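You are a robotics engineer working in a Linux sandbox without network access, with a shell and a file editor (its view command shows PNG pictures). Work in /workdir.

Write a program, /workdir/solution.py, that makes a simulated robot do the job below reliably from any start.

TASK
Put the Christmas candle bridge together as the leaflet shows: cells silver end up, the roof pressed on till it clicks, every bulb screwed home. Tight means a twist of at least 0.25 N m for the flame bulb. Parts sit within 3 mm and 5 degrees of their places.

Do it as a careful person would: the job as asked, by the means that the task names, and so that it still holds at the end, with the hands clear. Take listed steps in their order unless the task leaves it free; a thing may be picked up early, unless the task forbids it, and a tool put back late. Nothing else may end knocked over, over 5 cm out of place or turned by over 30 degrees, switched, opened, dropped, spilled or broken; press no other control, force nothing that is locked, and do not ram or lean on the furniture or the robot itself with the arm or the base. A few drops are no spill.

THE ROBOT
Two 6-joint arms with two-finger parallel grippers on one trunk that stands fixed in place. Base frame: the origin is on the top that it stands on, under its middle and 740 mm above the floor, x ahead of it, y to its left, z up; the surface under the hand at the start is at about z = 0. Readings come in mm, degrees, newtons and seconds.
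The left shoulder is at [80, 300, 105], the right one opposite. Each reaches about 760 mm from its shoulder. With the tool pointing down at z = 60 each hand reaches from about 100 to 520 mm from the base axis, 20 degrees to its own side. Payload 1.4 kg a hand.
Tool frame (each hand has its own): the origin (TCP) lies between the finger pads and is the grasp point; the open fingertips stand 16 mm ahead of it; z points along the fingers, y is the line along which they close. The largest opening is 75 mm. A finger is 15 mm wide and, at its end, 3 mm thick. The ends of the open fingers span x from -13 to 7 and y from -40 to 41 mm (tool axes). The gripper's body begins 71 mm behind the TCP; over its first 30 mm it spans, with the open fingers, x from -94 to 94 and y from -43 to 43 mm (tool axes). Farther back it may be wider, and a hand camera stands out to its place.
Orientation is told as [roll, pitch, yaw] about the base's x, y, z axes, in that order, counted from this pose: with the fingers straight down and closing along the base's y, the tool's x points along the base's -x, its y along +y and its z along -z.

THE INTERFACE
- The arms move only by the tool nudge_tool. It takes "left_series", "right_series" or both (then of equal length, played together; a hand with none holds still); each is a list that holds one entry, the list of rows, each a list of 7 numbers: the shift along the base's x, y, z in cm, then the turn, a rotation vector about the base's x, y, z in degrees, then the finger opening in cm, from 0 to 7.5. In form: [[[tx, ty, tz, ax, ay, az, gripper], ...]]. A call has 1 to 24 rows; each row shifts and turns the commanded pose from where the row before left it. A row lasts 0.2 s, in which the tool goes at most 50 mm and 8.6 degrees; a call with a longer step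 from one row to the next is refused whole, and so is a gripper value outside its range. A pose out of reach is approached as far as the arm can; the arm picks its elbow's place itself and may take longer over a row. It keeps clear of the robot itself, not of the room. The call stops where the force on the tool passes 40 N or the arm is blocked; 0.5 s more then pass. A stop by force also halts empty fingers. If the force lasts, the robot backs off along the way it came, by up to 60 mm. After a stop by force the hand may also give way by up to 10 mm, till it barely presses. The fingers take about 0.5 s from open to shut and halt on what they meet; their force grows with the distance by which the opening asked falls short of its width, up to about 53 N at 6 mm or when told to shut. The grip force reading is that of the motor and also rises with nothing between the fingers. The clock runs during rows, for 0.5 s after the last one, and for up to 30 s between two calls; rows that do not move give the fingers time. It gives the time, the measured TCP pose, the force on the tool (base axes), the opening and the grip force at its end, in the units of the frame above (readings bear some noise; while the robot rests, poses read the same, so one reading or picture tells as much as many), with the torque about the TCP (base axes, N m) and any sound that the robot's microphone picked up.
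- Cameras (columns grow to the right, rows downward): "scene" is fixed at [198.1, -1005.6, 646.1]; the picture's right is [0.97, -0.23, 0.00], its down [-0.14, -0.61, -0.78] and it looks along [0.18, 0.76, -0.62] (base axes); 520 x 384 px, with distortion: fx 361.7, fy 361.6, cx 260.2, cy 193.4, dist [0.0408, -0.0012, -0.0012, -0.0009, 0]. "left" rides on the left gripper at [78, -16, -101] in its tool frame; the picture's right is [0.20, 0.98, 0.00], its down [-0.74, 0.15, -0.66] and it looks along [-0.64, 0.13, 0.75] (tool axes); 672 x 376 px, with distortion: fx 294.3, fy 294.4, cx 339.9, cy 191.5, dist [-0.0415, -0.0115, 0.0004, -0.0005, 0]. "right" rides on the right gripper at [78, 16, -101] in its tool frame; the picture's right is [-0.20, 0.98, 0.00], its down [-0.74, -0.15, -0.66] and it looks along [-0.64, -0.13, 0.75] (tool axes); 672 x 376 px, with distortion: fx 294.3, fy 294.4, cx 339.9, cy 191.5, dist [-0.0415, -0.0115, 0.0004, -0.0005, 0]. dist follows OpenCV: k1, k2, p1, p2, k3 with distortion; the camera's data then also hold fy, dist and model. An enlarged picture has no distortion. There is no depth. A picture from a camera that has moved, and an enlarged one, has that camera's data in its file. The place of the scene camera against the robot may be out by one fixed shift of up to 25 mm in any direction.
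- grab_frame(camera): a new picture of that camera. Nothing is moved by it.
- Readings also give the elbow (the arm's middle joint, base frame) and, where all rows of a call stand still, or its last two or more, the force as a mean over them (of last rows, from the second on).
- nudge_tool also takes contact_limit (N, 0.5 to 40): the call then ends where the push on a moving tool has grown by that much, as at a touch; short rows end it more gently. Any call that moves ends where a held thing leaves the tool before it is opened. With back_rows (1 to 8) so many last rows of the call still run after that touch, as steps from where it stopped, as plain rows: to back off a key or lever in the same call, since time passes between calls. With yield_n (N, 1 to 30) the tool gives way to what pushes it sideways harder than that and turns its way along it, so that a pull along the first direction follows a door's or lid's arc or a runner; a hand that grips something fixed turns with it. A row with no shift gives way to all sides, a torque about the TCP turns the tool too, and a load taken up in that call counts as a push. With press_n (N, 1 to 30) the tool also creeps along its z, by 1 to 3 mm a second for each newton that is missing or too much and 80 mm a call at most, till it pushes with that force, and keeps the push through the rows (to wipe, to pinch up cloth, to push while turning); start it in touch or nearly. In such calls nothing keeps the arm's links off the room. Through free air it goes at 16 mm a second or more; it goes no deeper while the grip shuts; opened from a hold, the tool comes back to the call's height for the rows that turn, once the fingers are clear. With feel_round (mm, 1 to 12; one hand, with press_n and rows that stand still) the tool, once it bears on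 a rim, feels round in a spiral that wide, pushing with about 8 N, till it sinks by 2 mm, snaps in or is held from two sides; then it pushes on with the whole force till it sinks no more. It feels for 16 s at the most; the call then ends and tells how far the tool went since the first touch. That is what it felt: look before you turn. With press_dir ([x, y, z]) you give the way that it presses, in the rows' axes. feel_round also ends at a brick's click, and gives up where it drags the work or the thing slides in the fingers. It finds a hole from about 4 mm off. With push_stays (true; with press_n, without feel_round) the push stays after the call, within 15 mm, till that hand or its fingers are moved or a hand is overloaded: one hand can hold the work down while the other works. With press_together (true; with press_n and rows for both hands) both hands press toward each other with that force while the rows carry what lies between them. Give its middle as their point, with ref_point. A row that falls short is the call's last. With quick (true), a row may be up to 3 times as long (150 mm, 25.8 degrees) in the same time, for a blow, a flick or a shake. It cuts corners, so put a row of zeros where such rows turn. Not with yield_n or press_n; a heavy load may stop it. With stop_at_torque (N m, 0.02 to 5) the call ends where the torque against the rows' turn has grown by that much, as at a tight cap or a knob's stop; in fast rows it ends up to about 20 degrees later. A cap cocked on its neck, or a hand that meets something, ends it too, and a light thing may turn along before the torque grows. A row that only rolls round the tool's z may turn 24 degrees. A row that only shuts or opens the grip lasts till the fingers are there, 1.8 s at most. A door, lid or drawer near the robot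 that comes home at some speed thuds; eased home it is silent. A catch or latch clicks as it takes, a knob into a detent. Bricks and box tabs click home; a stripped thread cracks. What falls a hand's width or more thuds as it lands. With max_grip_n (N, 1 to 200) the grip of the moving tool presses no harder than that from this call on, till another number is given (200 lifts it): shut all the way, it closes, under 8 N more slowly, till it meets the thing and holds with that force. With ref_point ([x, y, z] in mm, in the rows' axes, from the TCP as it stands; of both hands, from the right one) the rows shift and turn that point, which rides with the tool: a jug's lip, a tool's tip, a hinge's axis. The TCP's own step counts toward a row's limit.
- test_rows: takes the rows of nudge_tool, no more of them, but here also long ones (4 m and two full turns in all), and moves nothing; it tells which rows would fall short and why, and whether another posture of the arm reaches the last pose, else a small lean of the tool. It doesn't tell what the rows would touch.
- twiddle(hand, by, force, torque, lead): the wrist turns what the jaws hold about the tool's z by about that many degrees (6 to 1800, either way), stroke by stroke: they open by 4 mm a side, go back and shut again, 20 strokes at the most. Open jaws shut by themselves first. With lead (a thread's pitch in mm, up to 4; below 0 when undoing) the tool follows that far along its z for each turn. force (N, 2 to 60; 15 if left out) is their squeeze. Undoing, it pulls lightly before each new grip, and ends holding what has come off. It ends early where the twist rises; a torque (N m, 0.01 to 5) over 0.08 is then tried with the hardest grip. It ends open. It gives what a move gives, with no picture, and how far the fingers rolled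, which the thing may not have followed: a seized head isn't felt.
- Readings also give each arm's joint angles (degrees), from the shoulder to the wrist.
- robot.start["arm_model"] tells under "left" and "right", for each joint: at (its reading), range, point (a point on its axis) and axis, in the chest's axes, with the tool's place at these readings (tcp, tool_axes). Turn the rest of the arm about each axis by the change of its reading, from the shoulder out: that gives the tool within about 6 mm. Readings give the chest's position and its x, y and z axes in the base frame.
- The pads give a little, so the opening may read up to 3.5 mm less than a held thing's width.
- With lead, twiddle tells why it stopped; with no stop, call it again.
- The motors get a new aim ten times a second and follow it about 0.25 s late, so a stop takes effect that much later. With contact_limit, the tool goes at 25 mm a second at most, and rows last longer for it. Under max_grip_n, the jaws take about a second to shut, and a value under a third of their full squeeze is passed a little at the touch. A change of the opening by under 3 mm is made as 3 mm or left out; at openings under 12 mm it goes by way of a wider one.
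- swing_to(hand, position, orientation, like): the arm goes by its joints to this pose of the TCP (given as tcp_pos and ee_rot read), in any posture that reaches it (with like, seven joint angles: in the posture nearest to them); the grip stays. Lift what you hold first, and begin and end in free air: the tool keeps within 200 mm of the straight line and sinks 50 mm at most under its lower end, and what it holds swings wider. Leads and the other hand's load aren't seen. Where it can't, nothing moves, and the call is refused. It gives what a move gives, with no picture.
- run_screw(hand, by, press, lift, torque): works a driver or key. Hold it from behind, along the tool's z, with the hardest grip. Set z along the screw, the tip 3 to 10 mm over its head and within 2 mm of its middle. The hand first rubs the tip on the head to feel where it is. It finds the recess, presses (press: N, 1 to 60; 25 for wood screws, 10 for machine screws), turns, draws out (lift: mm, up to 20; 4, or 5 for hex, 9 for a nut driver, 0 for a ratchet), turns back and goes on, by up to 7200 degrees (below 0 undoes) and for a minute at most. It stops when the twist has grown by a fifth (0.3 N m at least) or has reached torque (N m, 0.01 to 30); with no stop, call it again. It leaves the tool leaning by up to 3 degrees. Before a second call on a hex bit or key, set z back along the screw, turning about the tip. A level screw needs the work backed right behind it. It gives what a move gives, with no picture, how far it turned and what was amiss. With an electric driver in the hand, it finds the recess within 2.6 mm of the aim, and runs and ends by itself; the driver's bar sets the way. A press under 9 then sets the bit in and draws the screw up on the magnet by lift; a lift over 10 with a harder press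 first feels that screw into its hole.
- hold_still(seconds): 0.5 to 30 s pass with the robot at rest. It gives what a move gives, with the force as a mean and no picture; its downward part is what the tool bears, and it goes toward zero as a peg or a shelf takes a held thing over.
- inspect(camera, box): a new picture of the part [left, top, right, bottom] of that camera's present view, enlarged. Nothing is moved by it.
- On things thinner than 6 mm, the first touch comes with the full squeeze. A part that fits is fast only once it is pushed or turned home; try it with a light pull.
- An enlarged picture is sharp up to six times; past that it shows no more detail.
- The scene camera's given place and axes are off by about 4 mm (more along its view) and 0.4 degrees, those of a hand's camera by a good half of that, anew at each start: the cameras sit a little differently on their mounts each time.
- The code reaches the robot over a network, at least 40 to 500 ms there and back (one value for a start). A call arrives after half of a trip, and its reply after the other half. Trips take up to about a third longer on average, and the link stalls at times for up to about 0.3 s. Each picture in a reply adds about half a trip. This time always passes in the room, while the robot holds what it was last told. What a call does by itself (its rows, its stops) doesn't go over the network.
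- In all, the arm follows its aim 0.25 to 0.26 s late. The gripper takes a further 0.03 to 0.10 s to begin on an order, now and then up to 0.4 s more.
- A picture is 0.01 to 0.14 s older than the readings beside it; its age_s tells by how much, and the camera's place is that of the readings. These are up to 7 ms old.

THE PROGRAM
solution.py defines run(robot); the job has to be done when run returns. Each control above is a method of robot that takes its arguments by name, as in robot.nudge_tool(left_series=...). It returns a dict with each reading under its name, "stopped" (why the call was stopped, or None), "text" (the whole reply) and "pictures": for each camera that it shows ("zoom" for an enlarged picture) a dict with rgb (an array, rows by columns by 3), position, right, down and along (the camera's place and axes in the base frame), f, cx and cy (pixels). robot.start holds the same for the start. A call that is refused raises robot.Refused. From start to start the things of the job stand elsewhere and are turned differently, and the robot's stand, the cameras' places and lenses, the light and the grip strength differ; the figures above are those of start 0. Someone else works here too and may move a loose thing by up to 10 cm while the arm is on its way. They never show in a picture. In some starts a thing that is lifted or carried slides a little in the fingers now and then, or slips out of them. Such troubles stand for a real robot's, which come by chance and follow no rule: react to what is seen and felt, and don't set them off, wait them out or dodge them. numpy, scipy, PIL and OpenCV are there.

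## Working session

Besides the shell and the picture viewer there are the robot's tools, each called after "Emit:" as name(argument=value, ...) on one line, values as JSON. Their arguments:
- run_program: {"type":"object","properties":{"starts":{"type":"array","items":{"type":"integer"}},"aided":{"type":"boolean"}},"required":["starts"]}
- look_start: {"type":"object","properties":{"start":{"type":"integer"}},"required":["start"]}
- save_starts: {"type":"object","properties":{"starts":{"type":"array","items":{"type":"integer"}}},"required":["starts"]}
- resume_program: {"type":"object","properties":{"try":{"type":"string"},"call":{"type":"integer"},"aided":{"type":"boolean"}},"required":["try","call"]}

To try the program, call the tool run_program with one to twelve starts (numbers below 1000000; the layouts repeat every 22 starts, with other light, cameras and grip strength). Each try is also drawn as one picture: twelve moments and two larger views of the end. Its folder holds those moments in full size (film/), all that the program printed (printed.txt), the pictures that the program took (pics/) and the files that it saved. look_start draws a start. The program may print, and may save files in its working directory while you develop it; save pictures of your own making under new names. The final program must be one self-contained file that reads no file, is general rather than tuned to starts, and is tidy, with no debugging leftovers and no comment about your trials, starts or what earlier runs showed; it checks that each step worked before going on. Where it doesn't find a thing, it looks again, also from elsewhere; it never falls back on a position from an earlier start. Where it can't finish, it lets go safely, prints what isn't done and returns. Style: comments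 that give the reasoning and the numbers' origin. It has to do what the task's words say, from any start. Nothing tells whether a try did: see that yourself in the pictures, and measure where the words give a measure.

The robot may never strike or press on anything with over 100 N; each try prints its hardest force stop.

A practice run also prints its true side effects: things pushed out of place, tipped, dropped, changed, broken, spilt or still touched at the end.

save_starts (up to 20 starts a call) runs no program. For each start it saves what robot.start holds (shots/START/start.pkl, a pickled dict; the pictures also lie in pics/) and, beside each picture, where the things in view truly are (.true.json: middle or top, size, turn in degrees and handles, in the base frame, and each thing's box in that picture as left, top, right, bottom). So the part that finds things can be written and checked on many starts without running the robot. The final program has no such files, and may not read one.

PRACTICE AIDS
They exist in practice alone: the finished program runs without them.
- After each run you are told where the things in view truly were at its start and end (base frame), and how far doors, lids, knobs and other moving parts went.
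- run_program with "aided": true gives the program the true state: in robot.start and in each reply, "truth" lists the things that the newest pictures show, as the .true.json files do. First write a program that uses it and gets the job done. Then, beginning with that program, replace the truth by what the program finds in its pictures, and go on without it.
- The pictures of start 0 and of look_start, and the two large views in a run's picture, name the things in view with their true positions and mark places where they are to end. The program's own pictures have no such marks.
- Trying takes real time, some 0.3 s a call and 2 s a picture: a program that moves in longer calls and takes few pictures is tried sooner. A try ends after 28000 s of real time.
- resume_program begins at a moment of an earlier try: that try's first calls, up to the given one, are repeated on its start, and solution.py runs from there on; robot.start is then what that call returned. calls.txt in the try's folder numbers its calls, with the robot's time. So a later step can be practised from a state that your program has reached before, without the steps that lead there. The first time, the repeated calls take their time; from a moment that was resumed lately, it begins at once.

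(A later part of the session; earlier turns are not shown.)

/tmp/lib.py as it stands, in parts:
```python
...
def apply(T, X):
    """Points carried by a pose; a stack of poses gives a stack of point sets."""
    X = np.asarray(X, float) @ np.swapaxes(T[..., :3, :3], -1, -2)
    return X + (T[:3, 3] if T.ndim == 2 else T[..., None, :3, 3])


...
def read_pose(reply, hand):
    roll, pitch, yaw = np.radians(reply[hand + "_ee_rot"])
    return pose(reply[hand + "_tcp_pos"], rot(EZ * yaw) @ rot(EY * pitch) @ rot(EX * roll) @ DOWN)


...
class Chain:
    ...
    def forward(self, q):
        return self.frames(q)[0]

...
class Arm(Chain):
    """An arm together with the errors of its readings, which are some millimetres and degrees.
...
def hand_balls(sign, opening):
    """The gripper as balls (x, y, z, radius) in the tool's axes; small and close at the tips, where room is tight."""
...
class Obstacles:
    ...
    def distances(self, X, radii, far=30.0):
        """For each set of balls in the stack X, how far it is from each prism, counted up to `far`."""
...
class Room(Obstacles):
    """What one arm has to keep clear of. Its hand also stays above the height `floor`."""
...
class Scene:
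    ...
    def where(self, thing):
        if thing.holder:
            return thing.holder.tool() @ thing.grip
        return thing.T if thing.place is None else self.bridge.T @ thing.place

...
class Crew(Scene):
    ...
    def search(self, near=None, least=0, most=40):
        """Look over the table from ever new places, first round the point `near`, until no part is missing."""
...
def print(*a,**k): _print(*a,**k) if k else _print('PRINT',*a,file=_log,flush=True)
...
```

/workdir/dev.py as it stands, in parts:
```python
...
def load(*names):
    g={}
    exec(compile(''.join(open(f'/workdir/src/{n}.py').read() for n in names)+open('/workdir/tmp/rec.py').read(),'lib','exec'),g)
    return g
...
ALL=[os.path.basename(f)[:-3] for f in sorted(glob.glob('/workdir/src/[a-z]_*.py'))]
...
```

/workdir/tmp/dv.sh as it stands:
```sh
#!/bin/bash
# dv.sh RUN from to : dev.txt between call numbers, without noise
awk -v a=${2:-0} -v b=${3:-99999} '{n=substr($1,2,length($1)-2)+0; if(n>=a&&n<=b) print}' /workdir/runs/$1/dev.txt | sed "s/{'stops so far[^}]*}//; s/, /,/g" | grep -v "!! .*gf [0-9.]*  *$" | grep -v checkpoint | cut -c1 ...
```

```bash
cd /workdir; cat > tmp/body9.py <<'E'
from dev import *
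g=load(*ALL); globals().update({k:v for k,v in g.items() if k[0]!='_'})
for run in ('031_start45','031_start56','031_start61'):
    D=pickle.load(open(f'runs/{run}/log.pkl','rb'))
    for i,(n,k,r,_) in enumerate(D['log']):
        if "robot's body" in r.get('text',''):
            h=[h for h in ('left','right') if h+'_series' in k][0]
            T=read_pose(D['log'][i+1][2],h); out=[]
            for op in (r[h+'_finger_gap'],75):
                B=hand_balls(1 if h=='right' else -1,op); X=apply(T,B[:,:3]); rad=B[:,3]+np.clip((-B[:,2]-20)/15,0,5)
                d=np.array([Room.GUARDED.distances(X[j][None,None],rad[j:j+1])[0] for j in range(len(X))])
                j,p=np.unravel_index(d.argmin(),d.shape)
                out.append(f'op{op:.0f} d {d.min():.1f} prism {p%2} ball {B[j].round().tolist()} at {X[j].round().tolist()}')
            print(run[-2:],i+1,h,T[:3,3].round(),' | '.join(out))
E
./py tmp/body9.py; W=150 tmp/dv.sh 031_start61 895 935
```

```text
45 286 right [ 167. -315.   63.] op54 d 9.6 prism 1 ball [-2.0, -30.0, -85.0, 15.0] at [140.0, -325.0, 148.0] | op75 d 5.1 prism 1 ball [-5.0, -50.0, -58.0, 12.0] at [125.0, -339.0, 122.0]
45 308 right [ 165. -312.   49.] op54 d 2.4 prism 1 ball [-2.0, -30.0, -85.0, 15.0] at [134.0, -323.0, 133.0] | op75 d 2.4 prism 1 ball [-2.0, -30.0, -85.0, 15.0] at [134.0, -323.0, 133.0]
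56 409 right [ 84. 177.  36.] op53 d 4.9 prism 0 ball [-26.0, 31.0, -13.0, 4.0] at [48.0, 182.0, 58.0] | op75 d 11.3 prism 0 ball [-26.0, 41.0, -13.0, 4.0] at [38.0, 178.0, 58.0]
56 478 right [ 84. 176.  35.] op53 d 6.2 prism 0 ball [-26.0, -31.0, -13.0, 4.0] at [104.0, 203.0, 60.0] | op75 d 12.9 prism 1 ball [-76.0, -50.0, -58.0, 12.0] at [110.0, 233.0, 123.0]
61 530 left [144. 236.  57.] op53 d 11.2 prism 1 ball [-5.0, 39.0, -58.0, 12.0] at [139.0, 281.0, 111.0] | op75 d 3.8 prism 1 ball [-5.0, 50.0, -58.0, 12.0] at [134.0, 290.0, 110.0]
61 539 left [140. 233.  59.] op53 d 13.1 prism 1 ball [-2.0, 30.0, -85.0, 15.0] at [143.0, 269.0, 142.0] | op75 d 9.5 prism 1 ball [-5.0, 50.0, -58.0, 12.0] at [139.0, 286.0, 114.0]
61 907 right [113. 204.  65.] op34 d 3.9 prism 0 ball [-7.0, 18.0, 14.0, 2.0] at [92.0, 195.0, 59.0] | op75 d 10.8 prism 1 ball [-61.0, -48.0, -45.0, 10.0] at [123.0, 253.0, 140.0]
61 917 right [112. 205.  68.] op34 d 3.9 prism 0 ball [-7.0, 18.0, 14.0, 2.0] at [91.0, 196.0, 61.0] | op75 d 9.0 prism 1 ball [-61.0, -48.0, -45.0, 10.0] at [121.0, 253.0, 144.0]
61 931 right [112. 203.  65.] op34 d 3.7 prism 0 ball [-7.0, 18.0, 14.0, 2.0] at [90.0, 194.0, 59.0] | op75 d 9.4 prism 1 ball [-61.0, -48.0, -45.0, 10.0] at [120.0, 251.0, 141.0]
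61 943 right [111. 204.  67.] op34 d 3.6 prism 0 ball [-7.0, 18.0, 14.0, 2.0] at [89.0, 195.0, 60.0] | op75 d 7.9 prism 1 ball [-61.0, -48.0, -45.0, 10.0] at [119.0, 252.0, 143.0]
61 953 right [110. 203.  65.] op34 d 3.3 prism 0 ball [-7.0, 18.0, 14.0, 2.0] at [89.0, 194.0, 59.0] | op75 d 7.7 prism 1 ball [-61.0, -48.0, -45.0, 10.0] at [118.0, 252.0, 140.0]
61 971 right [111. 203.  64.] op34 d 3.4 prism 0 ball [-7.0, 18.0, 14.0, 2.0] at [90.0, 194.0, 57.0] | op75 d 9.2 prism 1 ball [-61.0, -48.0, -45.0, 10.0] at [119.0, 251.0, 140.0]
61 983 right [110. 202.  65.] op34 d 3.8 prism 0 ball [-7.0, 18.0, 14.0, 2.0] at [88.0, 193.0, 60.0] | op75 d 13.1 prism 0 ball [-7.0, -39.0, 14.0, 2.0] at [116.0, 243.0, 61.0]
61 993 right [111. 202.  67.] op34 d 4.8 prism 0 ball [-7.0, 18.0, 14.0, 2.0] at [89.0, 193.0, 60.0] | op75 d 8.8 prism 1 ball [-61.0, -48.0, -45.0, 10.0] at [119.0, 251.0, 142.0]
61 1012 right [110. 202.  65.] op34 d 2.9 prism 0 ball [-7.0, -18.0, 14.0, 2.0] at [106.0, 226.0, 59.0] | op75 d 8.5 prism 1 ball [-61.0, -48.0, -45.0, 10.0] at [118.0, 251.0, 140.0]
61 1024 right [111. 201.  63.] op34 d 4.6 prism 0 ball [-7.0, -18.0, 14.0, 2.0] at [107.0, 224.0, 61.0] | op75 d 14.0 prism 0 ball [-7.0, -39.0, 14.0, 2.0] at [117.0, 242.0, 61.0]
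61 1034 right [112. 203.  61.] op34 d 3.1 prism 0 ball [-7.0, 18.0, 14.0, 2.0] at [89.0, 195.0, 60.0] | op75 d 13.7 prism 0 ball [-7.0, -39.0, 14.0, 2.0] at [117.0, 245.0, 61.0]
61 1058 right [110. 203.  66.] op34 d 3.1 prism 0 ball [-7.0, 18.0, 14.0, 2.0] at [88.0, 194.0, 59.0] | op75 d 8.3 prism 1 ball [-61.0, -48.0, -45.0, 10.0] at [119.0, 252.0, 140.0]
[895]   sight [0.4,0.1,-4.1] tilt [0.7,-0.3] 80/96 191/210 
[896]   press 8 (24,) 59.4 [-0.3,0.9,-63.6] tilt [0.5,-0.6] F[-7.4,-3.7,2.9] M[0.11,-0.2,0.03] gap 19.8 gf 16.9  
[897]   sight [0.7,0.9,-63.0] tilt [0.4,-0.6] 49/50 146/150 
[900]   examine sleeve 4 92/109 164/175 [-0.3,0.3,-0.3] [1.1,0.9] bridge [-0.1,-0.7,-0.2]
[900] == sleeve 3
[900] choose sleeve 3 1 cost 3.0 
[900] take sleeve right [108.0,204.0,0.0] tilt 0 lean 40 w 21.6
[907]   !! right F[0.4,0.5,0.2] M[-0.04,-0.01,-0.04] gap 33.8 gf 0.0  {'right hand out of reach,approached as far as the arm can': "row 1 (row 1: the 
[908] TROUBLE the right hand was stopped: out of reach ['take','settle','shift','turn_joints']
[909] search (array([113.28561719,200.07425258, 57.04999684]),) {'least': 1,'most': 6}
[911] searched cell:0 roof:0 dish:0 sleeve:1 bulb:5 bulb strip:1 peg strip:1 cell block:1
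[911] == sleeve 3
[911] choose sleeve 3 1 cost 4.0 
[911] take sleeve right [108.0,204.0,0.0] tilt 0 lean 40 w 21.6
[917]   !! right F[-0.2,-4.6,-0.6] M[-0.01,0.0,-0.01] gap 33.8 gf 0.0  {'right hand out of reach,approached as far as the arm can': "row 2 (row 2: the
[918] TROUBLE the right hand was stopped: out of reach ['take','settle','shift','turn_joints']
[919] search (array([114.90894308,200.63386573, 60.12733633]),) {'least': 1,'most': 6}
[925] searched cell:0 roof:0 dish:0 sleeve:1 bulb:5 bulb strip:1 peg strip:1 cell block:1
[925] == sleeve 3
[925] choose sleeve 3 1 cost 1.3 
[925] take sleeve right [107.0,203.0,-0.0] tilt 0 lean 40 w 21.6
[931]   !! right F[0.8,2.3,1.1] M[-0.02,0.0,-0.01] gap 33.8 gf 0.0  {'right hand out of reach,approached as far as the arm can': "row 2 (row 2: the ar
[932] TROUBLE the right hand was stopped: out of reach ['take','settle','shift','turn_joints']
[933] search (array([113.5721558 ,198.64775516, 57.44101244]),) {'least': 1,'most': 6}
```

```bash
cd /workdir; cat > tmp/body10.py <<'E'
from dev import *
g=load(*ALL); globals().update({k:v for k,v in g.items() if k[0]!='_'})
D=pickle.load(open('/workdir/runs/030_start0/body.pkl','rb'))
R=Arm(D['start'],'right'); Lh=Arm(D['start'],'left')
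S=[]
for Q,t,op in D['out']:
    m=re.search(r'row (\d+): ([^;]*); short by ([\d.]+)',t)
    k=int(m[1])-1 if m else len(Q)
    if k<6: continue
    if m and 'body' in m[2]: S.append((Q[k],1,1)); S.append((Q[k-1],0,1))
    elif not m: S.append((Q[-1],0,1))
B=hand_balls(1,75); rad=B[:,3]+np.clip((-B[:,2]-20)/15,0,5)
X=[];Q1=[];bad=[];W=[]
def add(Xs,q1own,q1other,own,b,w):
    # in the frame of the foot, mirrored to a right foot
    X.append(Xs); Q1.append(q1own if own else q1other); bad.append(b); W.append(w)
for q,b,w in S:
    T=R.forward(q); Y=apply(T,B[:,:3]); own=T[1,3]<0
    Y=(Y-(60,-300,0)) if own else (Y-(60,300,0))*(1,-1,1)
    add(Y,q[0],D['L'][0],own,b,w)
n0=len(X)
for run in ('031_start45','031_start56','031_start61'):
    E=pickle.load(open(f'runs/{run}/log.pkl','rb'))
    for i,(n,k,r,_) in enumerate(E['log']):
        if "robot's body" in r.get('text',''):
            h=[h for h in ('left','right') if h+'_series' in k][0]; o='left' if h=='right' else 'right'
            r2=E['log'][i+1][2]; T=read_pose(r2,h); Y=apply(T,hand_balls(1 if h=='right' else -1,r2[h+'_finger_gap'])[:,:3]); side='right' if T[1,3]<0 else 'left'
            Y=(Y-(60,-300,0)) if side=='right' else (Y-(60,300,0))*(1,-1,1)
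            add(Y,np.radians(r2[h+'_joint angles'][0]),np.radians(r2[o+'_joint angles'][0]),side==h,1,4 if i<900 else 1)
X=np.array(X,np.float32); Q1=np.array(Q1); bad=np.array(bad)>0; W=np.array(W,float)
c,s=np.cos(Q1)[:,None].astype(np.float32),np.sin(Q1)[:,None].astype(np.float32)
XR=np.stack([X[...,0]*c+X[...,1]*s,X[...,1]*c-X[...,0]*s,X[...,2]],-1); rad=rad.astype(np.float32)
def prism(X,c,h,r,r2=0):
    o=np.abs(X-np.float32([c,0,0]))-np.abs(h).astype(np.float32); side=np.hypot(np.maximum(o[...,0],0),np.maximum(o[...,1],0))-np.float32(r); e=o[...,2]
    return np.hypot(np.maximum(side,0),np.maximum(e,0))+np.minimum(np.maximum(side,e),0)-np.float32(r2)-rad
def parts(p): return prism(X,0,p[:3],p[3],p[9]).min(1),prism(XR,p[8],p[4:7],p[7],p[10]).min(1)
def cost(p):
    d=np.minimum(*parts(p)); return (W*np.where(bad,np.clip(d,0,12),np.clip(-d,0,12))).sum()
for p in ([3,71,57,39,0,0,142,56,0,0,0],[30,95,52,8,10,10,130,40,15,5,10]):
    p=np.array(p,float); cc=cost(p); print(cc); rng=np.random.default_rng(0)
    for it in range(1500):
        q=p+rng.normal(size=11)*(rng.random(11)<.3)*rng.choice([1,3,6])
        u=rng.random()
        if u<.2: k=rng.choice([0,4]); s_=rng.normal()*4; q=p.copy(); q[k:k+2]=np.abs(q[k:k+2])+s_; q[k+3]-=s_
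        elif u<.35: k=rng.choice([0,4]); s_=rng.normal()*4; q=p.copy(); q[k+2]+=s_; q[k+3]+=s_; q[9+k//4]-=s_
        d=cost(q)
        if d<cc: p,cc=q,d
    a,b=parts(p); d=np.minimum(a,b); print(p.round(),round(cc)); 
    for nm,m in (('plate',a<b),('col',b<=a)): print(nm,(m&bad).sum(),np.percentile(d[m&bad],[5,25,50,75,95]).round(1))
    print(d[n0:].round(1))
E
time ./py tmp/body10.py
```

```text
1583.5162858963013
[  2.  69.  57.  41.   4.   0. 144.  54.  15.   0.  -8.] 1159
plate 545 [-5.2 -2.3 -0.8  0.4  2. ]
col 101 [-14.8  -5.8  -1.3   1.4   4.5]
[ 0.9 -6.1  4.8  6.4  2.8  4.5  4.1  4.2  3.9  3.9  3.3  3.6  4.   4.8  2.7  4.5  3.4  3.1]
3259.241518497467
[  2.  69.  58.  42.   8.  -0. 117.  21.  13.  -1.  23.] 1113
plate 553 [-5.2 -2.2 -0.7  0.4  2.4]
col 93 [-11.1  -5.6  -0.5   2.    6.3]
[ 2.4 -3.3  5.1  6.1  2.2  5.   3.9  3.8  3.8  3.6  2.7  3.7  3.4  4.2  2.1  3.9  3.1  2.5]
real	0m16.803s
user	0m16.618s
sys	0m0.051s
```

```bash
cd /workdir; W=190 tmp/dv.sh 031_start45 172 215; echo; W=190 tmp/dv.sh 031_start45 440 475; echo; W=190 tmp/dv.sh 031_start45 1140 1165
```

```text
[173]   sight [1.8,-0.7,5.4] tilt [-0.6,1.0] 369/381 135/135 
[175]   sight [-0.1,0.0,3.2] tilt [-0.1,0.9] 373/380 115/118 
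[176]   swing [-0.7,0.3,-1.5] tilt [0.6,0.6] F[-1.5,1.3,1.9] M[0.04,-0.06,0.0] gap 40.5 gf 16.4  
[177]   swing [-0.9,0.4,-2.1] tilt [0.8,0.5] F[1.2,-0.2,6.4] M[-0.03,0.02,0.01] gap 40.8 gf 16.3  
[178]   SLID [-0.7,0.1,-0.1,-0.8,-5.4,0.2]
[178]   sight [-0.5,-0.3,-2.1] tilt [-1.7,5.2] 377/394 106/108 
[179]   swing [-0.5,-0.2,3.8] tilt [-2.7,5.6] F[1.7,-0.2,-0.6] M[0.04,0.0,0.0] gap 40.5 gf 15.8  
[180]   sight [-0.4,0.0,3.3] tilt [-4.0,8.0] 398/403 115/119 
[182]   sight [0.2,0.2,7.4] tilt [-0.8,0.4] 388/397 130/130 
[184]   sight [-0.4,0.7,3.8] tilt [-0.2,0.0] 386/399 109/112 
[185]   swing [-1.4,1.6,-2.0] tilt [0.7,-0.6] F[0.5,-1.2,3.4] M[-0.02,-0.02,-0.05] gap 40.2 gf 15.7  
[186]   swing [-1.3,1.3,-2.7] tilt [0.8,-0.6] F[-4.1,2.1,4.2] M[-0.08,-0.04,-0.03] gap 40.2 gf 16.0  
[187]   SLID [-1.2,0.2,0.0,-1.4,-8.7,0.3]
[187]   sight [-0.3,-0.1,-2.7] tilt [-3.4,7.0] 399/413 93/95 
[188]   swing [-2.0,0.7,4.1] tilt [-4.4,7.4] F[2.4,-1.3,0.9] M[0.05,0.03,-0.02] gap 40.0 gf 16.3  
[189]   SLID [-1.4,0.2,-0.2,-1.9,-13.6,0.5]
[189]   sight [-1.2,-0.1,3.7] tilt [-10.2,19.1] 406/436 102/104 
[189] TROUBLE the way is out of reach ['attempt','thread','line_up','straight']
[190] lay [171.0,-318.0,20.0]
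[195]   press 3 (7,) 6.3  F[3.0,-2.7,9.5] M[0.03,-0.07,-0.04] gap 40.0 gf 16.7  
[198] search (array([ 405.69644406,-443.4619831 , 129.75020851]),) {'least': 1,'most': 6}
[200] searched cell:0 roof:0 dish:5 sleeve:5 bulb:5 bulb strip:1 peg strip:1 cell block:1
[200] == dish 1
[200] choose dish 1 4 cost 1.1 
[200] take dish right [188.0,78.0,-0.0] tilt 0 lean 10 w 41.8
[210]   taken [0.3,-0.1,-0.5,0.8,-0.1,-0.1] 370/386 F[-0.8,-1.3,-1.9] M[0.0,0.02,-0.03] gap 40.0 gf 16.2  
[210] thread dish 1 lean 10
[214]   sight [-0.7,-0.4,8.6] tilt [0.3,0.1] 366/381 139/141 

[440]   press 8 (24,) 59.6 [-0.6,-1.7,-64.7] tilt [0.9,0.0] F[-4.5,1.9,5.5] M[-0.09,-0.11,-0.02] gap 21.1 gf 11.8  
[441]   sight [0.1,-1.6,-63.9] tilt [0.7,0.1] 33/33 219/238 
[444]   examine sleeve 1 130/135 200/275 [-0.4,-0.2,0.1] [-0.1,0.0] bridge [-4.6,-3.1,-0.0]
[444] == sleeve 5
[444] choose sleeve 5 4 cost 0.1 
[444] take sleeve right [315.0,110.0,0.0] tilt 0 lean 35 w 21.6
[452] TROUBLE the right hand does not get to its place ['attempt','fetch','take','settle']
[453] search (array([309.29046314,108.26304392, 47.84948375]),) {'least': 1,'most': 6}
[456] searched cell:0 roof:0 dish:0 sleeve:4 bulb:5 bulb strip:1 peg strip:1 cell block:1
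[456] == sleeve 5
[456] choose sleeve 5 4 cost 0.1 
[456] take sleeve right [141.0,-138.0,-0.0] tilt 0 lean 35 w 21.6
[466]   taken [-1.8,-0.6,1.8,0.6,-2.7,-0.0] 138/150 F[0.3,0.3,-2.6] M[0.04,-0.02,-0.01] gap 20.5 gf 14.3  
[466] thread sleeve 5 lean 32
[469]   sight [1.1,0.3,10.4] tilt [-0.2,0.4] 98/112 105/116 
[471]   sight [1.2,0.3,4.4] tilt [0.8,0.7] 94/108 123/152 
[473]   sight [-1.4,-0.5,1.9] tilt [1.3,0.9] 88/88 125/155 
[475]   sight [0.0,-0.2,4.0] tilt [1.1,0.9] 84/84 123/143 

[1142]   SLID [-1.1,-0.2,2.6,2.2,0.0,0.9]
[1144]   press 3 (7,) 9.3  F[-1.1,-1.9,1.1] M[0.0,-0.03,0.0] gap 54.0 gf 6.1  
[1147] choose bulb 4 2 cost 0.0 
[1147] take bulb right [112.0,-8.0,5.0] tilt 85 lean 50 w 20.6
[1150] TROUBLE the bulb is not where it was ['attempt','fetch','take']
[1151] search (array([141.10080705,-18.6918828 , 54.6369444 ]),) {'least': 1,'most': 6}
[1153] searched cell:0 roof:0 dish:0 sleeve:0 bulb:2 bulb strip:1 peg strip:1 cell block:1
[1153] == bulb 4
[1153] choose bulb 4 2 cost 1.1 
[1153] take bulb right [109.0,-16.0,11.0] tilt 90 lean 55 w 20.6
[1162]   taken [0.3,0.2,-0.7,-1.1,0.1,-0.4] 103/105 F[1.5,1.1,0.2] M[0.04,-0.03,-0.03] gap 19.7 gf 16.2  
[1162] thread bulb 4 lean 55
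[1165]   sight [-1.1,0.7,24.9] tilt [0.7,0.0] 57/60 72/83 
```

```bash
cd /workdir; W=170 tmp/dv.sh 031_start61 150 215; echo; W=170 tmp/dv.sh 031_start61 715 815
```

```text
[151]   sight [-0.6,-0.5,4.9] tilt [0.3,0.6] 85/99 248/304 
[153]   sight [1.4,0.3,4.1] tilt [0.4,0.7] 77/100 258/300 
[154]   swing [2.0,1.4,0.6] tilt [1.3,1.2] F[-1.7,-0.7,8.0] M[-0.04,-0.03,-0.03] gap 12.9 gf 22.5  
[155]   sight [2.2,1.3,0.6] tilt [1.5,1.7] 80/101 329/373 
[156]   swing [2.8,1.3,4.9] tilt [0.6,1.4] F[3.3,2.3,0.4] M[-0.02,0.06,-0.01] gap 12.9 gf 22.1  
[157]   sight [2.2,1.1,4.6] tilt [0.8,1.5] 79/98 324/364 
[159]   sight [1.5,0.4,7.6] tilt [-1.1,-0.3] 90/102 243/297 
[161]   sight [1.7,0.5,4.7] tilt [-0.7,-0.3] 86/99 232/305 
[163]   sight [1.0,-0.3,3.6] tilt [-0.4,-0.2] 85/103 264/301 
[164]   swing [1.9,-0.9,1.1] tilt [0.1,0.0] F[-1.9,-0.4,8.7] M[-0.04,0.0,-0.03] gap 12.9 gf 22.4  
[165]   sight [1.4,-0.5,1.4] tilt [0.2,0.1] 79/103 236/319 
[166]   swing [1.7,-0.7,4.0] tilt [-0.3,-0.1] F[3.5,1.8,0.9] M[-0.04,0.04,-0.01] gap 12.9 gf 22.5  
[167]   sight [1.2,-0.8,3.6] tilt [-0.0,0.0] 83/104 230/321 
[169]   sight [0.9,-0.7,3.7] tilt [0.3,0.4] 80/102 232/313 
[171]   sight [-0.1,0.3,4.1] tilt [0.4,0.7] 89/102 231/303 
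[173]   sight [-0.5,0.9,3.8] tilt [0.6,0.9] 86/105 229/297 
[175]   sight [-0.6,0.9,3.7] tilt [0.8,1.1] 84/102 230/309 
[177]   sight [-0.6,0.9,3.7] tilt [0.9,1.2] 90/107 225/301 
[179]   sight [0.1,1.1,3.3] tilt [1.1,1.4] 84/104 225/305 
[180]   swing [0.6,1.2,0.5] tilt [1.7,1.7] F[-1.1,-0.8,7.1] M[0.0,0.06,-0.01] gap 12.9 gf 22.1  
[181]   sight [0.4,1.1,0.6] tilt [1.9,2.0] 82/102 238/309 
[182]   swing [1.9,1.4,4.2] tilt [1.2,1.7] F[1.2,0.9,-2.1] M[-0.06,-0.02,0.01] gap 12.9 gf 22.7  
[183]   sight [0.9,1.1,3.8] tilt [1.6,2.0] 83/101 223/308 
[185]   SLID [3.6,0.3,0.7,-0.8,6.9,0.2]
[185]   sight [-2.5,-2.0,6.6] tilt [3.8,4.0] 94/107 228/308 
[187]   sight [0.1,1.0,8.0] tilt [-1.5,-0.6] 86/112 225/285 
[189]   sight [0.6,-0.1,5.7] tilt [-1.0,-0.7] 87/109 218/285 
[191]   sight [0.4,-0.6,2.7] tilt [-0.3,-0.5] 91/112 225/284 
[193]   sight [-1.1,-1.1,2.9] tilt [-0.3,-0.6] 84/105 218/284 
[194]   swing [-2.0,-1.7,-0.1] tilt [0.3,-0.3] F[-2.0,0.0,5.3] M[-0.05,0.03,-0.02] gap 12.9 gf 22.5  
[195]   sight [-1.4,-1.1,0.2] tilt [0.3,-0.2] 75/100 191/260 
[196]   swing [-0.7,-1.0,4.3] tilt [-0.5,-0.5] F[0.4,0.6,-0.6] M[0.0,0.01,-0.02] gap 12.9 gf 21.8  
[197]   sight [-0.9,-1.2,4.0] tilt [-0.5,-0.5] 94/112 233/287 
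[199]   sight [-0.1,-0.6,3.6] tilt [-0.5,-0.5] 92/111 225/281 
[201]   sight [1.2,0.5,3.4] tilt [-0.5,-0.4] 92/110 243/291 
[203]   sight [2.0,1.5,4.0] tilt [-0.6,-0.4] 85/107 237/293 
[204]   swing [2.1,2.1,-0.2] tilt [0.4,0.1] F[-2.8,-1.6,5.6] M[0.07,-0.01,0.04] gap 12.9 gf 22.1  
[205]   sight [2.2,2.7,0.3] tilt [0.3,-0.0] 92/108 222/295 
[206]   swing [2.7,2.8,4.7] tilt [-0.6,-0.3] F[1.8,0.2,-0.6] M[-0.03,0.03,-0.02] gap 12.9 gf 22.1  
[207]   sight [2.4,2.8,4.3] tilt [-0.5,-0.4] 82/105 236/302 
[207] TROUBLE the cell does not go in ['achieve','attempt','thread']
[208] lay [132.0,-160.0,56.0]
[213]   press 3 (7,) 4.2  F[0.4,-0.7,1.5] M[-0.03,0.04,0.03] gap 12.9 gf 22.4  

[715]   swing [-0.3,0.7,-2.6] tilt [0.6,0.6] F[-4.5,-0.4,4.5] M[0.03,0.01,0.02] gap 19.8 gf 17.2  
[716]   sight [-0.3,0.1,-2.0] tilt [0.6,0.6] 64/120 189/234 NOT FOUND
[717]   swing [-0.2,0.6,4.3] tilt [-0.6,0.4] F[0.1,0.0,0.0] M[-0.02,-0.02,0.01] gap 19.8 gf 17.8  
[718]   sight [-0.9,0.2,4.0] tilt [-0.4,0.5] 63/103 183/234 
[720]   sight [-0.8,0.2,3.7] tilt [-0.4,0.5] 69/107 193/235 
[722]   sight [-0.0,0.1,4.1] tilt [-0.7,0.6] 64/103 194/232 
[724]   sight [0.9,0.2,3.9] tilt [-0.6,0.5] 64/103 197/236 
[726]   sight [0.9,-0.2,4.0] tilt [-0.7,0.5] 63/97 195/235 
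[728]   sight [-0.5,-0.6,2.1] tilt [-0.4,0.7] 69/108 192/235 
[730]   sight [0.1,-0.7,3.2] tilt [-0.4,0.5] 66/105 191/230 
[731]   swing [0.5,-0.8,-0.5] tilt [0.2,0.6] F[-1.4,-0.2,0.3] M[-0.04,0.03,-0.04] gap 19.8 gf 16.9  
[732]   swing [0.5,-0.8,-2.2] tilt [0.5,0.6] F[-1.7,0.0,2.8] M[-0.01,0.02,0.02] gap 19.8 gf 17.8  
[733]   swing [0.7,-1.1,-2.8] tilt [0.7,0.6] F[-4.2,1.4,6.4] M[-0.06,0.03,-0.03] gap 19.8 gf 17.7  
[734]   sight [1.1,-1.6,-2.5] tilt [0.7,0.6] 76/119 173/227 
[735]   swing [1.0,-1.6,4.9] tilt [-0.6,0.4] F[1.3,0.9,0.2] M[-0.01,0.01,0.01] gap 19.8 gf 17.7  
[736]   sight [0.4,-1.6,4.4] tilt [-0.3,0.3] 57/96 177/242 
[738]   sight [-1.4,-1.5,3.9] tilt [-0.5,0.5] 64/99 200/235 
[740]   sight [-1.5,-0.6,4.0] tilt [-0.4,0.5] 64/104 192/229 
[742]   sight [-0.4,-0.4,4.7] tilt [-0.5,0.4] 64/101 194/233 
[743]   swing [1.2,0.1,-2.0] tilt [0.5,0.6] F[-2.8,-0.9,-1.3] M[-0.02,0.0,-0.02] gap 19.8 gf 17.5  
[744]   swing [1.1,0.1,-2.5] tilt [0.7,0.6] F[-1.7,-0.4,6.7] M[-0.01,0.09,-0.01] gap 19.8 gf 17.4  
[745]   sight [1.0,-0.2,-2.1] tilt [0.7,0.5] 77/120 188/235 
[746]   swing [1.0,0.1,5.6] tilt [-0.7,0.3] F[2.4,0.4,1.4] M[0.0,0.01,0.03] gap 19.8 gf 17.2  
[747]   sight [0.3,0.2,5.2] tilt [-0.6,0.3] 57/94 186/240 
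[748]   swing [0.7,0.4,-0.5] tilt [0.4,0.4] F[-2.3,0.8,-1.1] M[-0.04,0.03,-0.01] gap 19.8 gf 17.4  
[749]   swing [0.9,0.4,-2.3] tilt [0.6,0.4] F[-2.1,-0.7,1.7] M[-0.01,0.04,-0.03] gap 19.8 gf 17.8  
[750]   swing [1.0,0.4,-2.9] tilt [0.8,0.5] F[-4.4,-0.1,6.4] M[-0.04,0.02,-0.04] gap 19.8 gf 17.1  
[751]   sight [0.7,0.1,-2.2] tilt [0.9,0.5] 76/112 180/234 
[752]   swing [0.0,0.1,7.4] tilt [-1.0,0.2] F[2.8,1.6,1.6] M[-0.04,0.03,-0.01] gap 19.8 gf 17.6  
[753]   sight [-0.7,0.2,6.7] tilt [-0.7,0.2] 65/99 195/244 
[755]   sight [-1.4,0.1,5.2] tilt [-0.3,0.1] 65/100 191/235 
[757]   sight [-1.2,1.2,3.5] tilt [-0.2,0.4] 71/108 183/228 
[758]   swing [-0.3,1.9,-2.2] tilt [0.8,0.6] F[-4.0,-1.1,-0.9] M[-0.02,-0.03,-0.02] gap 19.8 gf 17.4  
[759]   swing [-0.3,1.9,-2.6] tilt [0.7,0.6] F[1.0,1.7,8.4] M[0.03,0.04,-0.01] gap 19.8 gf 16.9  
[760]   sight [-0.4,1.4,-2.2] tilt [0.8,0.6] 68/117 187/237 
[761]   swing [-0.5,1.5,4.3] tilt [-0.5,0.4] F[3.9,0.4,2.2] M[-0.02,0.03,0.0] gap 19.8 gf 17.2  
[762]   sight [-1.2,1.3,4.0] tilt [-0.4,0.5] 68/105 191/236 
[764]   sight [0.7,1.4,5.0] tilt [-0.5,0.3] 59/96 187/235 
[766]   sight [1.2,-1.1,3.9] tilt [-0.5,0.4] 59/101 173/236 
[767]   swing [1.7,-1.3,-1.6] tilt [0.5,0.5] F[-2.4,0.8,-0.4] M[0.0,-0.01,-0.01] gap 19.8 gf 17.5  
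[768]   swing [1.8,-1.1,-2.6] tilt [0.7,0.5] F[-4.8,0.3,3.2] M[0.03,0.02,-0.01] gap 19.8 gf 17.6  
[769]   swing [1.8,-1.1,-3.2] tilt [1.0,0.6] F[-4.8,0.9,9.4] M[-0.03,0.05,-0.03] gap 19.8 gf 17.0  
[770]   sight [2.1,-1.8,-2.6] tilt [0.9,0.7] 73/117 172/230 
[771]   swing [2.4,-1.7,3.6] tilt [-0.6,0.5] F[0.6,-0.5,-2.0] M[0.0,-0.01,0.04] gap 19.8 gf 16.9  
[772]   sight [1.8,-1.3,3.0] tilt [-0.3,0.4] 58/104 188/242 
[772] TROUBLE the sleeve does not go in ['achieve','attempt','thread']
[773] lay [218.0,-161.0,49.0]
[778]   press 3 (7,) 7.9  F[-1.2,0.0,6.0] M[-0.06,0.02,-0.01] gap 19.8 gf 17.6  
[781] search (array([ 403.09196667,-277.70901302, 182.06760027]),) {'least': 1,'most': 6}
[783] searched cell:0 roof:0 dish:0 sleeve:3 bulb:5 bulb strip:1 peg strip:1 cell block:1
[783] == sleeve 2
[783] choose sleeve 2 3 cost 0.6 
[783] take sleeve right [107.0,-35.0,11.0] tilt 91 lean 50 w 21.6
[790] TROUBLE the right hand does not get to its place ['attempt','fetch','take','settle']
[791] search (array([ 95.769833  ,-32.00398771, 24.72228537]),) {'least': 1,'most': 6}
[793] searched cell:0 roof:0 dish:0 sleeve:3 bulb:5 bulb strip:1 peg strip:1 cell block:1
[793] == sleeve 2
[793] choose sleeve 2 3 cost 1.2 
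[793] take sleeve right [108.0,204.0,0.0] tilt 0 lean 40 w 21.6
[802] TROUBLE the right hand does not get to its place ['attempt','fetch','take','settle']
[803] search (array([112.55763769,196.32044446, 49.22792212]),) {'least': 1,'most': 6}
[805] searched cell:0 roof:0 dish:0 sleeve:3 bulb:5 bulb strip:1 peg strip:1 cell block:1
[805] == sleeve 2
[805] choose sleeve 2 3 cost 1.1 
[805] take sleeve right [221.0,-162.0,-0.0] tilt 0 lean 35 w 21.6
[815]   taken [-1.0,0.5,0.0,-0.1,-1.2,0.9] 111/116 F[-1.2,0.7,-1.7] M[-0.03,-0.03,-0.01] gap 20.9 gf 15.4  
[815] thread sleeve 2 lean 34
```

```bash
cd /workdir; ls runs/031_start61/d0[127]*sight.jpg | tr '\n' ' ' | cut -c1-1500; R=runs/031_start61; python3 tools.py /tmp/a.png 3 0.8 $R/d0171_sight.jpg $R/d0181_sight.jpg $R/d0185_sight.jpg $R/d0722_sight.jpg $R/d0734_sight.jpg $R/d0751_sight.jpg; cat > tmp/calls.py <<'E'
import pickle,sys,numpy as np
D=pickle.load(open(f'runs/{sys.argv[1]}/log.pkl','rb'))
for i,(n,k,r,_) in enumerate(D['log']):
    j=i+1+D['first']
    if int(sys.argv[2])<=j<=int(sys.argv[3]):
        h=[h for h in ('left','right') if h+'_series' in k]
        if not h: print(j,n,k); continue
        h=h[0]; R=np.array(k[h+'_series'][0])
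        print(j,h,len(R),'sum',(R[:,:6].sum(0)*[10,10,10,1,1,1]).round(1).tolist(),{a:b for a,b in k.items() if 'series' not in a},r[h+'_tcp_pos'],r[h+'_ee_rot'],'F',r[h+'_ft_force'],'gap',r[h+'_finger_gap'],r['stopped'] or '')
E
./py tmp/calls.py 031_start45 445 453;  ./py tmp/calls.py 031_start61 784 803
```

```text
runs/031_start61/d0102_sight.jpg runs/031_start61/d0104_sight.jpg runs/031_start61/d0120_sight.jpg runs/031_start61/d0122_sight.jpg runs/031_start61/d0124_sight.jpg runs/031_start61/d0127_sight.jpg runs/031_start61/d0129_sight.jpg runs/031_start61/d0131_sight.jpg runs/031_start61/d0133_sight.jpg runs/031_start61/d0135_sight.jpg runs/031_start61/d0137_sight.jpg runs/031_start61/d0139_sight.jpg runs/031_start61/d0141_sight.jpg runs/031_start61/d0143_sight.jpg runs/031_start61/d0145_sight.jpg runs/031_start61/d0147_sight.jpg runs/031_start61/d0149_sight.jpg runs/031_start61/d0151_sight.jpg runs/031_start61/d0153_sight.jpg runs/031_start61/d0155_sight.jpg runs/031_start61/d0157_sight.jpg runs/031_start61/d0159_sight.jpg runs/031_start61/d0161_sight.jpg runs/031_start61/d0163_sight.jpg runs/031_start61/d0165_sight.jpg runs/031_start61/d0167_sight.jpg runs/031_start61/d0169_sight.jpg runs/031_start61/d0171_sight.jpg runs/031_start61/d0173_sight.jpg runs/031_start61/d0175_sight.jpg runs/031_start61/d0177_sight.jpg runs/031_start61/d0179_sight.jpg runs/031_start61/d0181_sight.jpg runs/031_start61/d0183_sight.jpg runs/031_start61/d0185_sight.jpg runs/031_start61/d0187_sight.jpg runs/031_start61/d0189_sight.jpg runs/031_start61/d0191_sight.jpg runs/031_start61/d0193_sight.jpg runs/031_start61/d0195_sight.jpg runs/031_start61/d0197_sight.jpg runs/031_start61/d0199_sight.jpg runs/031_start61/d0201_sight.jpg runs/031_start61/d0203_sight.jpg runs/031_start61/d0205_sight.jpg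 runs/031_start6
445 right 21 sum [-98.4, 556.1, -43.2, -1.1, -2.5, 49.9] {} [309.6, 117.1, 91.3] [0.0, -33.4, -7.4] F [-0.7, -3.7, -1.1] gap 34.0 
446 grab_frame {'camera': 'right'}
447 inspect {'camera': 'right', 'box': [169, 1, 463, 165]}
448 right 5 sum [2.1, 1.4, -26.5, 0.7, -0.5, -0.1] {} [310.0, 115.8, 60.3] [-0.4, -33.3, -7.3] F [2.0, 5.0, 0.4] gap 34.0 
449 inspect {'camera': 'right', 'box': [170, 42, 482, 216]}
450 right 3 sum [0.2, -0.4, -4.6, -0.5, 0.2, -0.0] {'yield_n': 30} [310.3, 115.8, 58.8] [-0.6, -33.4, -7.3] F [-0.9, -0.6, 0.3] gap 34.0 
451 right 3 sum [0.1, -0.1, -3.1, -0.3, 0.1, -0.0] {'yield_n': 30} [311.9, 118.1, 56.9] [-0.3, -33.4, -7.4] F [-2.2, -6.4, -1.5] gap 34.0 
452 right 4 sum [-0.9, -2.9, -1.2, -0.4, 0.2, -0.0] {'yield_n': 30} [309.8, 112.4, 51.0] [-1.6, -33.1, -6.7] F [1.7, 5.6, 0.5] gap 34.0 
453 right 5 sum [0.3, -3.3, 31.6, -0.8, 0.7, 0.5] {} [312.1, 111.6, 85.1] [-1.3, -33.2, -7.1] F [-1.9, -2.9, -2.0] gap 34.0 
784 right 13 sum [-292.7, 88.0, -150.2, -8.1, 38.0, 23.5] {} [94.0, -32.8, 55.7] [0.4, 40.3, -14.6] F [2.3, 0.7, -0.1] gap 33.8 
785 grab_frame {'camera': 'right'}
786 inspect {'camera': 'right', 'box': [223, 77, 468, 215]}
787 right 4 sum [-0.2, -1.1, -29.4, -0.2, 0.2, 0.4] {} [93.8, -32.8, 28.5] [0.2, 40.4, -14.7] F [0.6, 0.0, 2.1] gap 33.8 
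788 inspect {'camera': 'right', 'box': [194, 58, 485, 221]}
789 right 6 sum [0.9, 0.4, -6.4, -1.2, 0.9, -0.1] {'yield_n': 30} [93.1, -33.1, 26.3] [-1.5, 41.9, -15.9] F [-0.9, -2.9, 10.2] gap 33.4 
790 right 5 sum [2.6, 0.5, -4.2, -0.7, 0.5, -0.4] {'yield_n': 30} [93.4, -32.2, 27.3] [-1.2, 42.8, -16.1] F [3.4, -2.6, 15.9] gap 33.4 
791 right 5 sum [-2.9, -2.0, 46.0, 0.9, 0.6, 0.1] {} [94.1, -32.6, 62.1] [-0.2, 41.3, -15.7] F [-0.1, -0.6, -1.5] gap 33.8 
792 right 12 sum [175.1, 2.6, 143.8, 1.8, -3.0, -53.7] {} [269.7, -31.1, 205.2] [2.7, 39.3, -67.4] F [0.8, 0.5, -0.7] gap 33.8 
793 grab_frame {'camera': 'right'}
794 right 24 sum [-96.1, 153.3, -73.3, 46.7, -71.0, 129.2] {} [173.2, 120.3, 134.3] [33.0, -27.6, 82.1] F [-3.0, -4.5, -1.3] gap 33.8 
795 right 12 sum [-60.8, 83.9, -35.9, 26.1, -18.7, 47.3] {} [113.4, 207.0, 99.4] [-2.8, -42.7, 152.8] F [-2.1, -6.6, -1.4] gap 33.8 
796 grab_frame {'camera': 'right'}
797 inspect {'camera': 'right', 'box': [186, 1, 482, 166]}
798 right 5 sum [0.6, -2.6, -28.8, -0.9, -0.3, -0.9] {} [112.0, 201.7, 67.1] [-0.5, -42.3, 151.1] F [1.9, 5.0, 0.3] gap 33.8 
799 inspect {'camera': 'right', 'box': [176, 43, 477, 212]}
800 right 4 sum [1.5, 1.0, -6.3, -0.5, 0.1, -0.1] {'yield_n': 30} [114.2, 203.3, 64.9] [-0.6, -42.3, 151.0] F [-2.1, -5.2, -1.4] gap 33.8 
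801 right 3 sum [-0.6, -0.1, -3.8, -0.4, 0.1, 0.1] {'yield_n': 30} [114.0, 206.3, 61.8] [-0.6, -42.3, 151.1] F [-2.9, -6.0, -0.9] gap 33.8 
802 right 4 sum [-1.3, -2.9, -0.6, -0.4, 0.1, 0.1] {'yield_n': 30} [111.6, 199.6, 56.1] [1.2, -42.0, 150.0] F [1.5, 3.0, -0.5] gap 33.8 
803 right 5 sum [0.6, -4.4, 31.3, -0.7, 1.4, 0.4] {} [114.5, 198.1, 91.2] [1.7, -42.7, 149.4] F [-2.9, -5.6, -0.5] gap 33.8 
```

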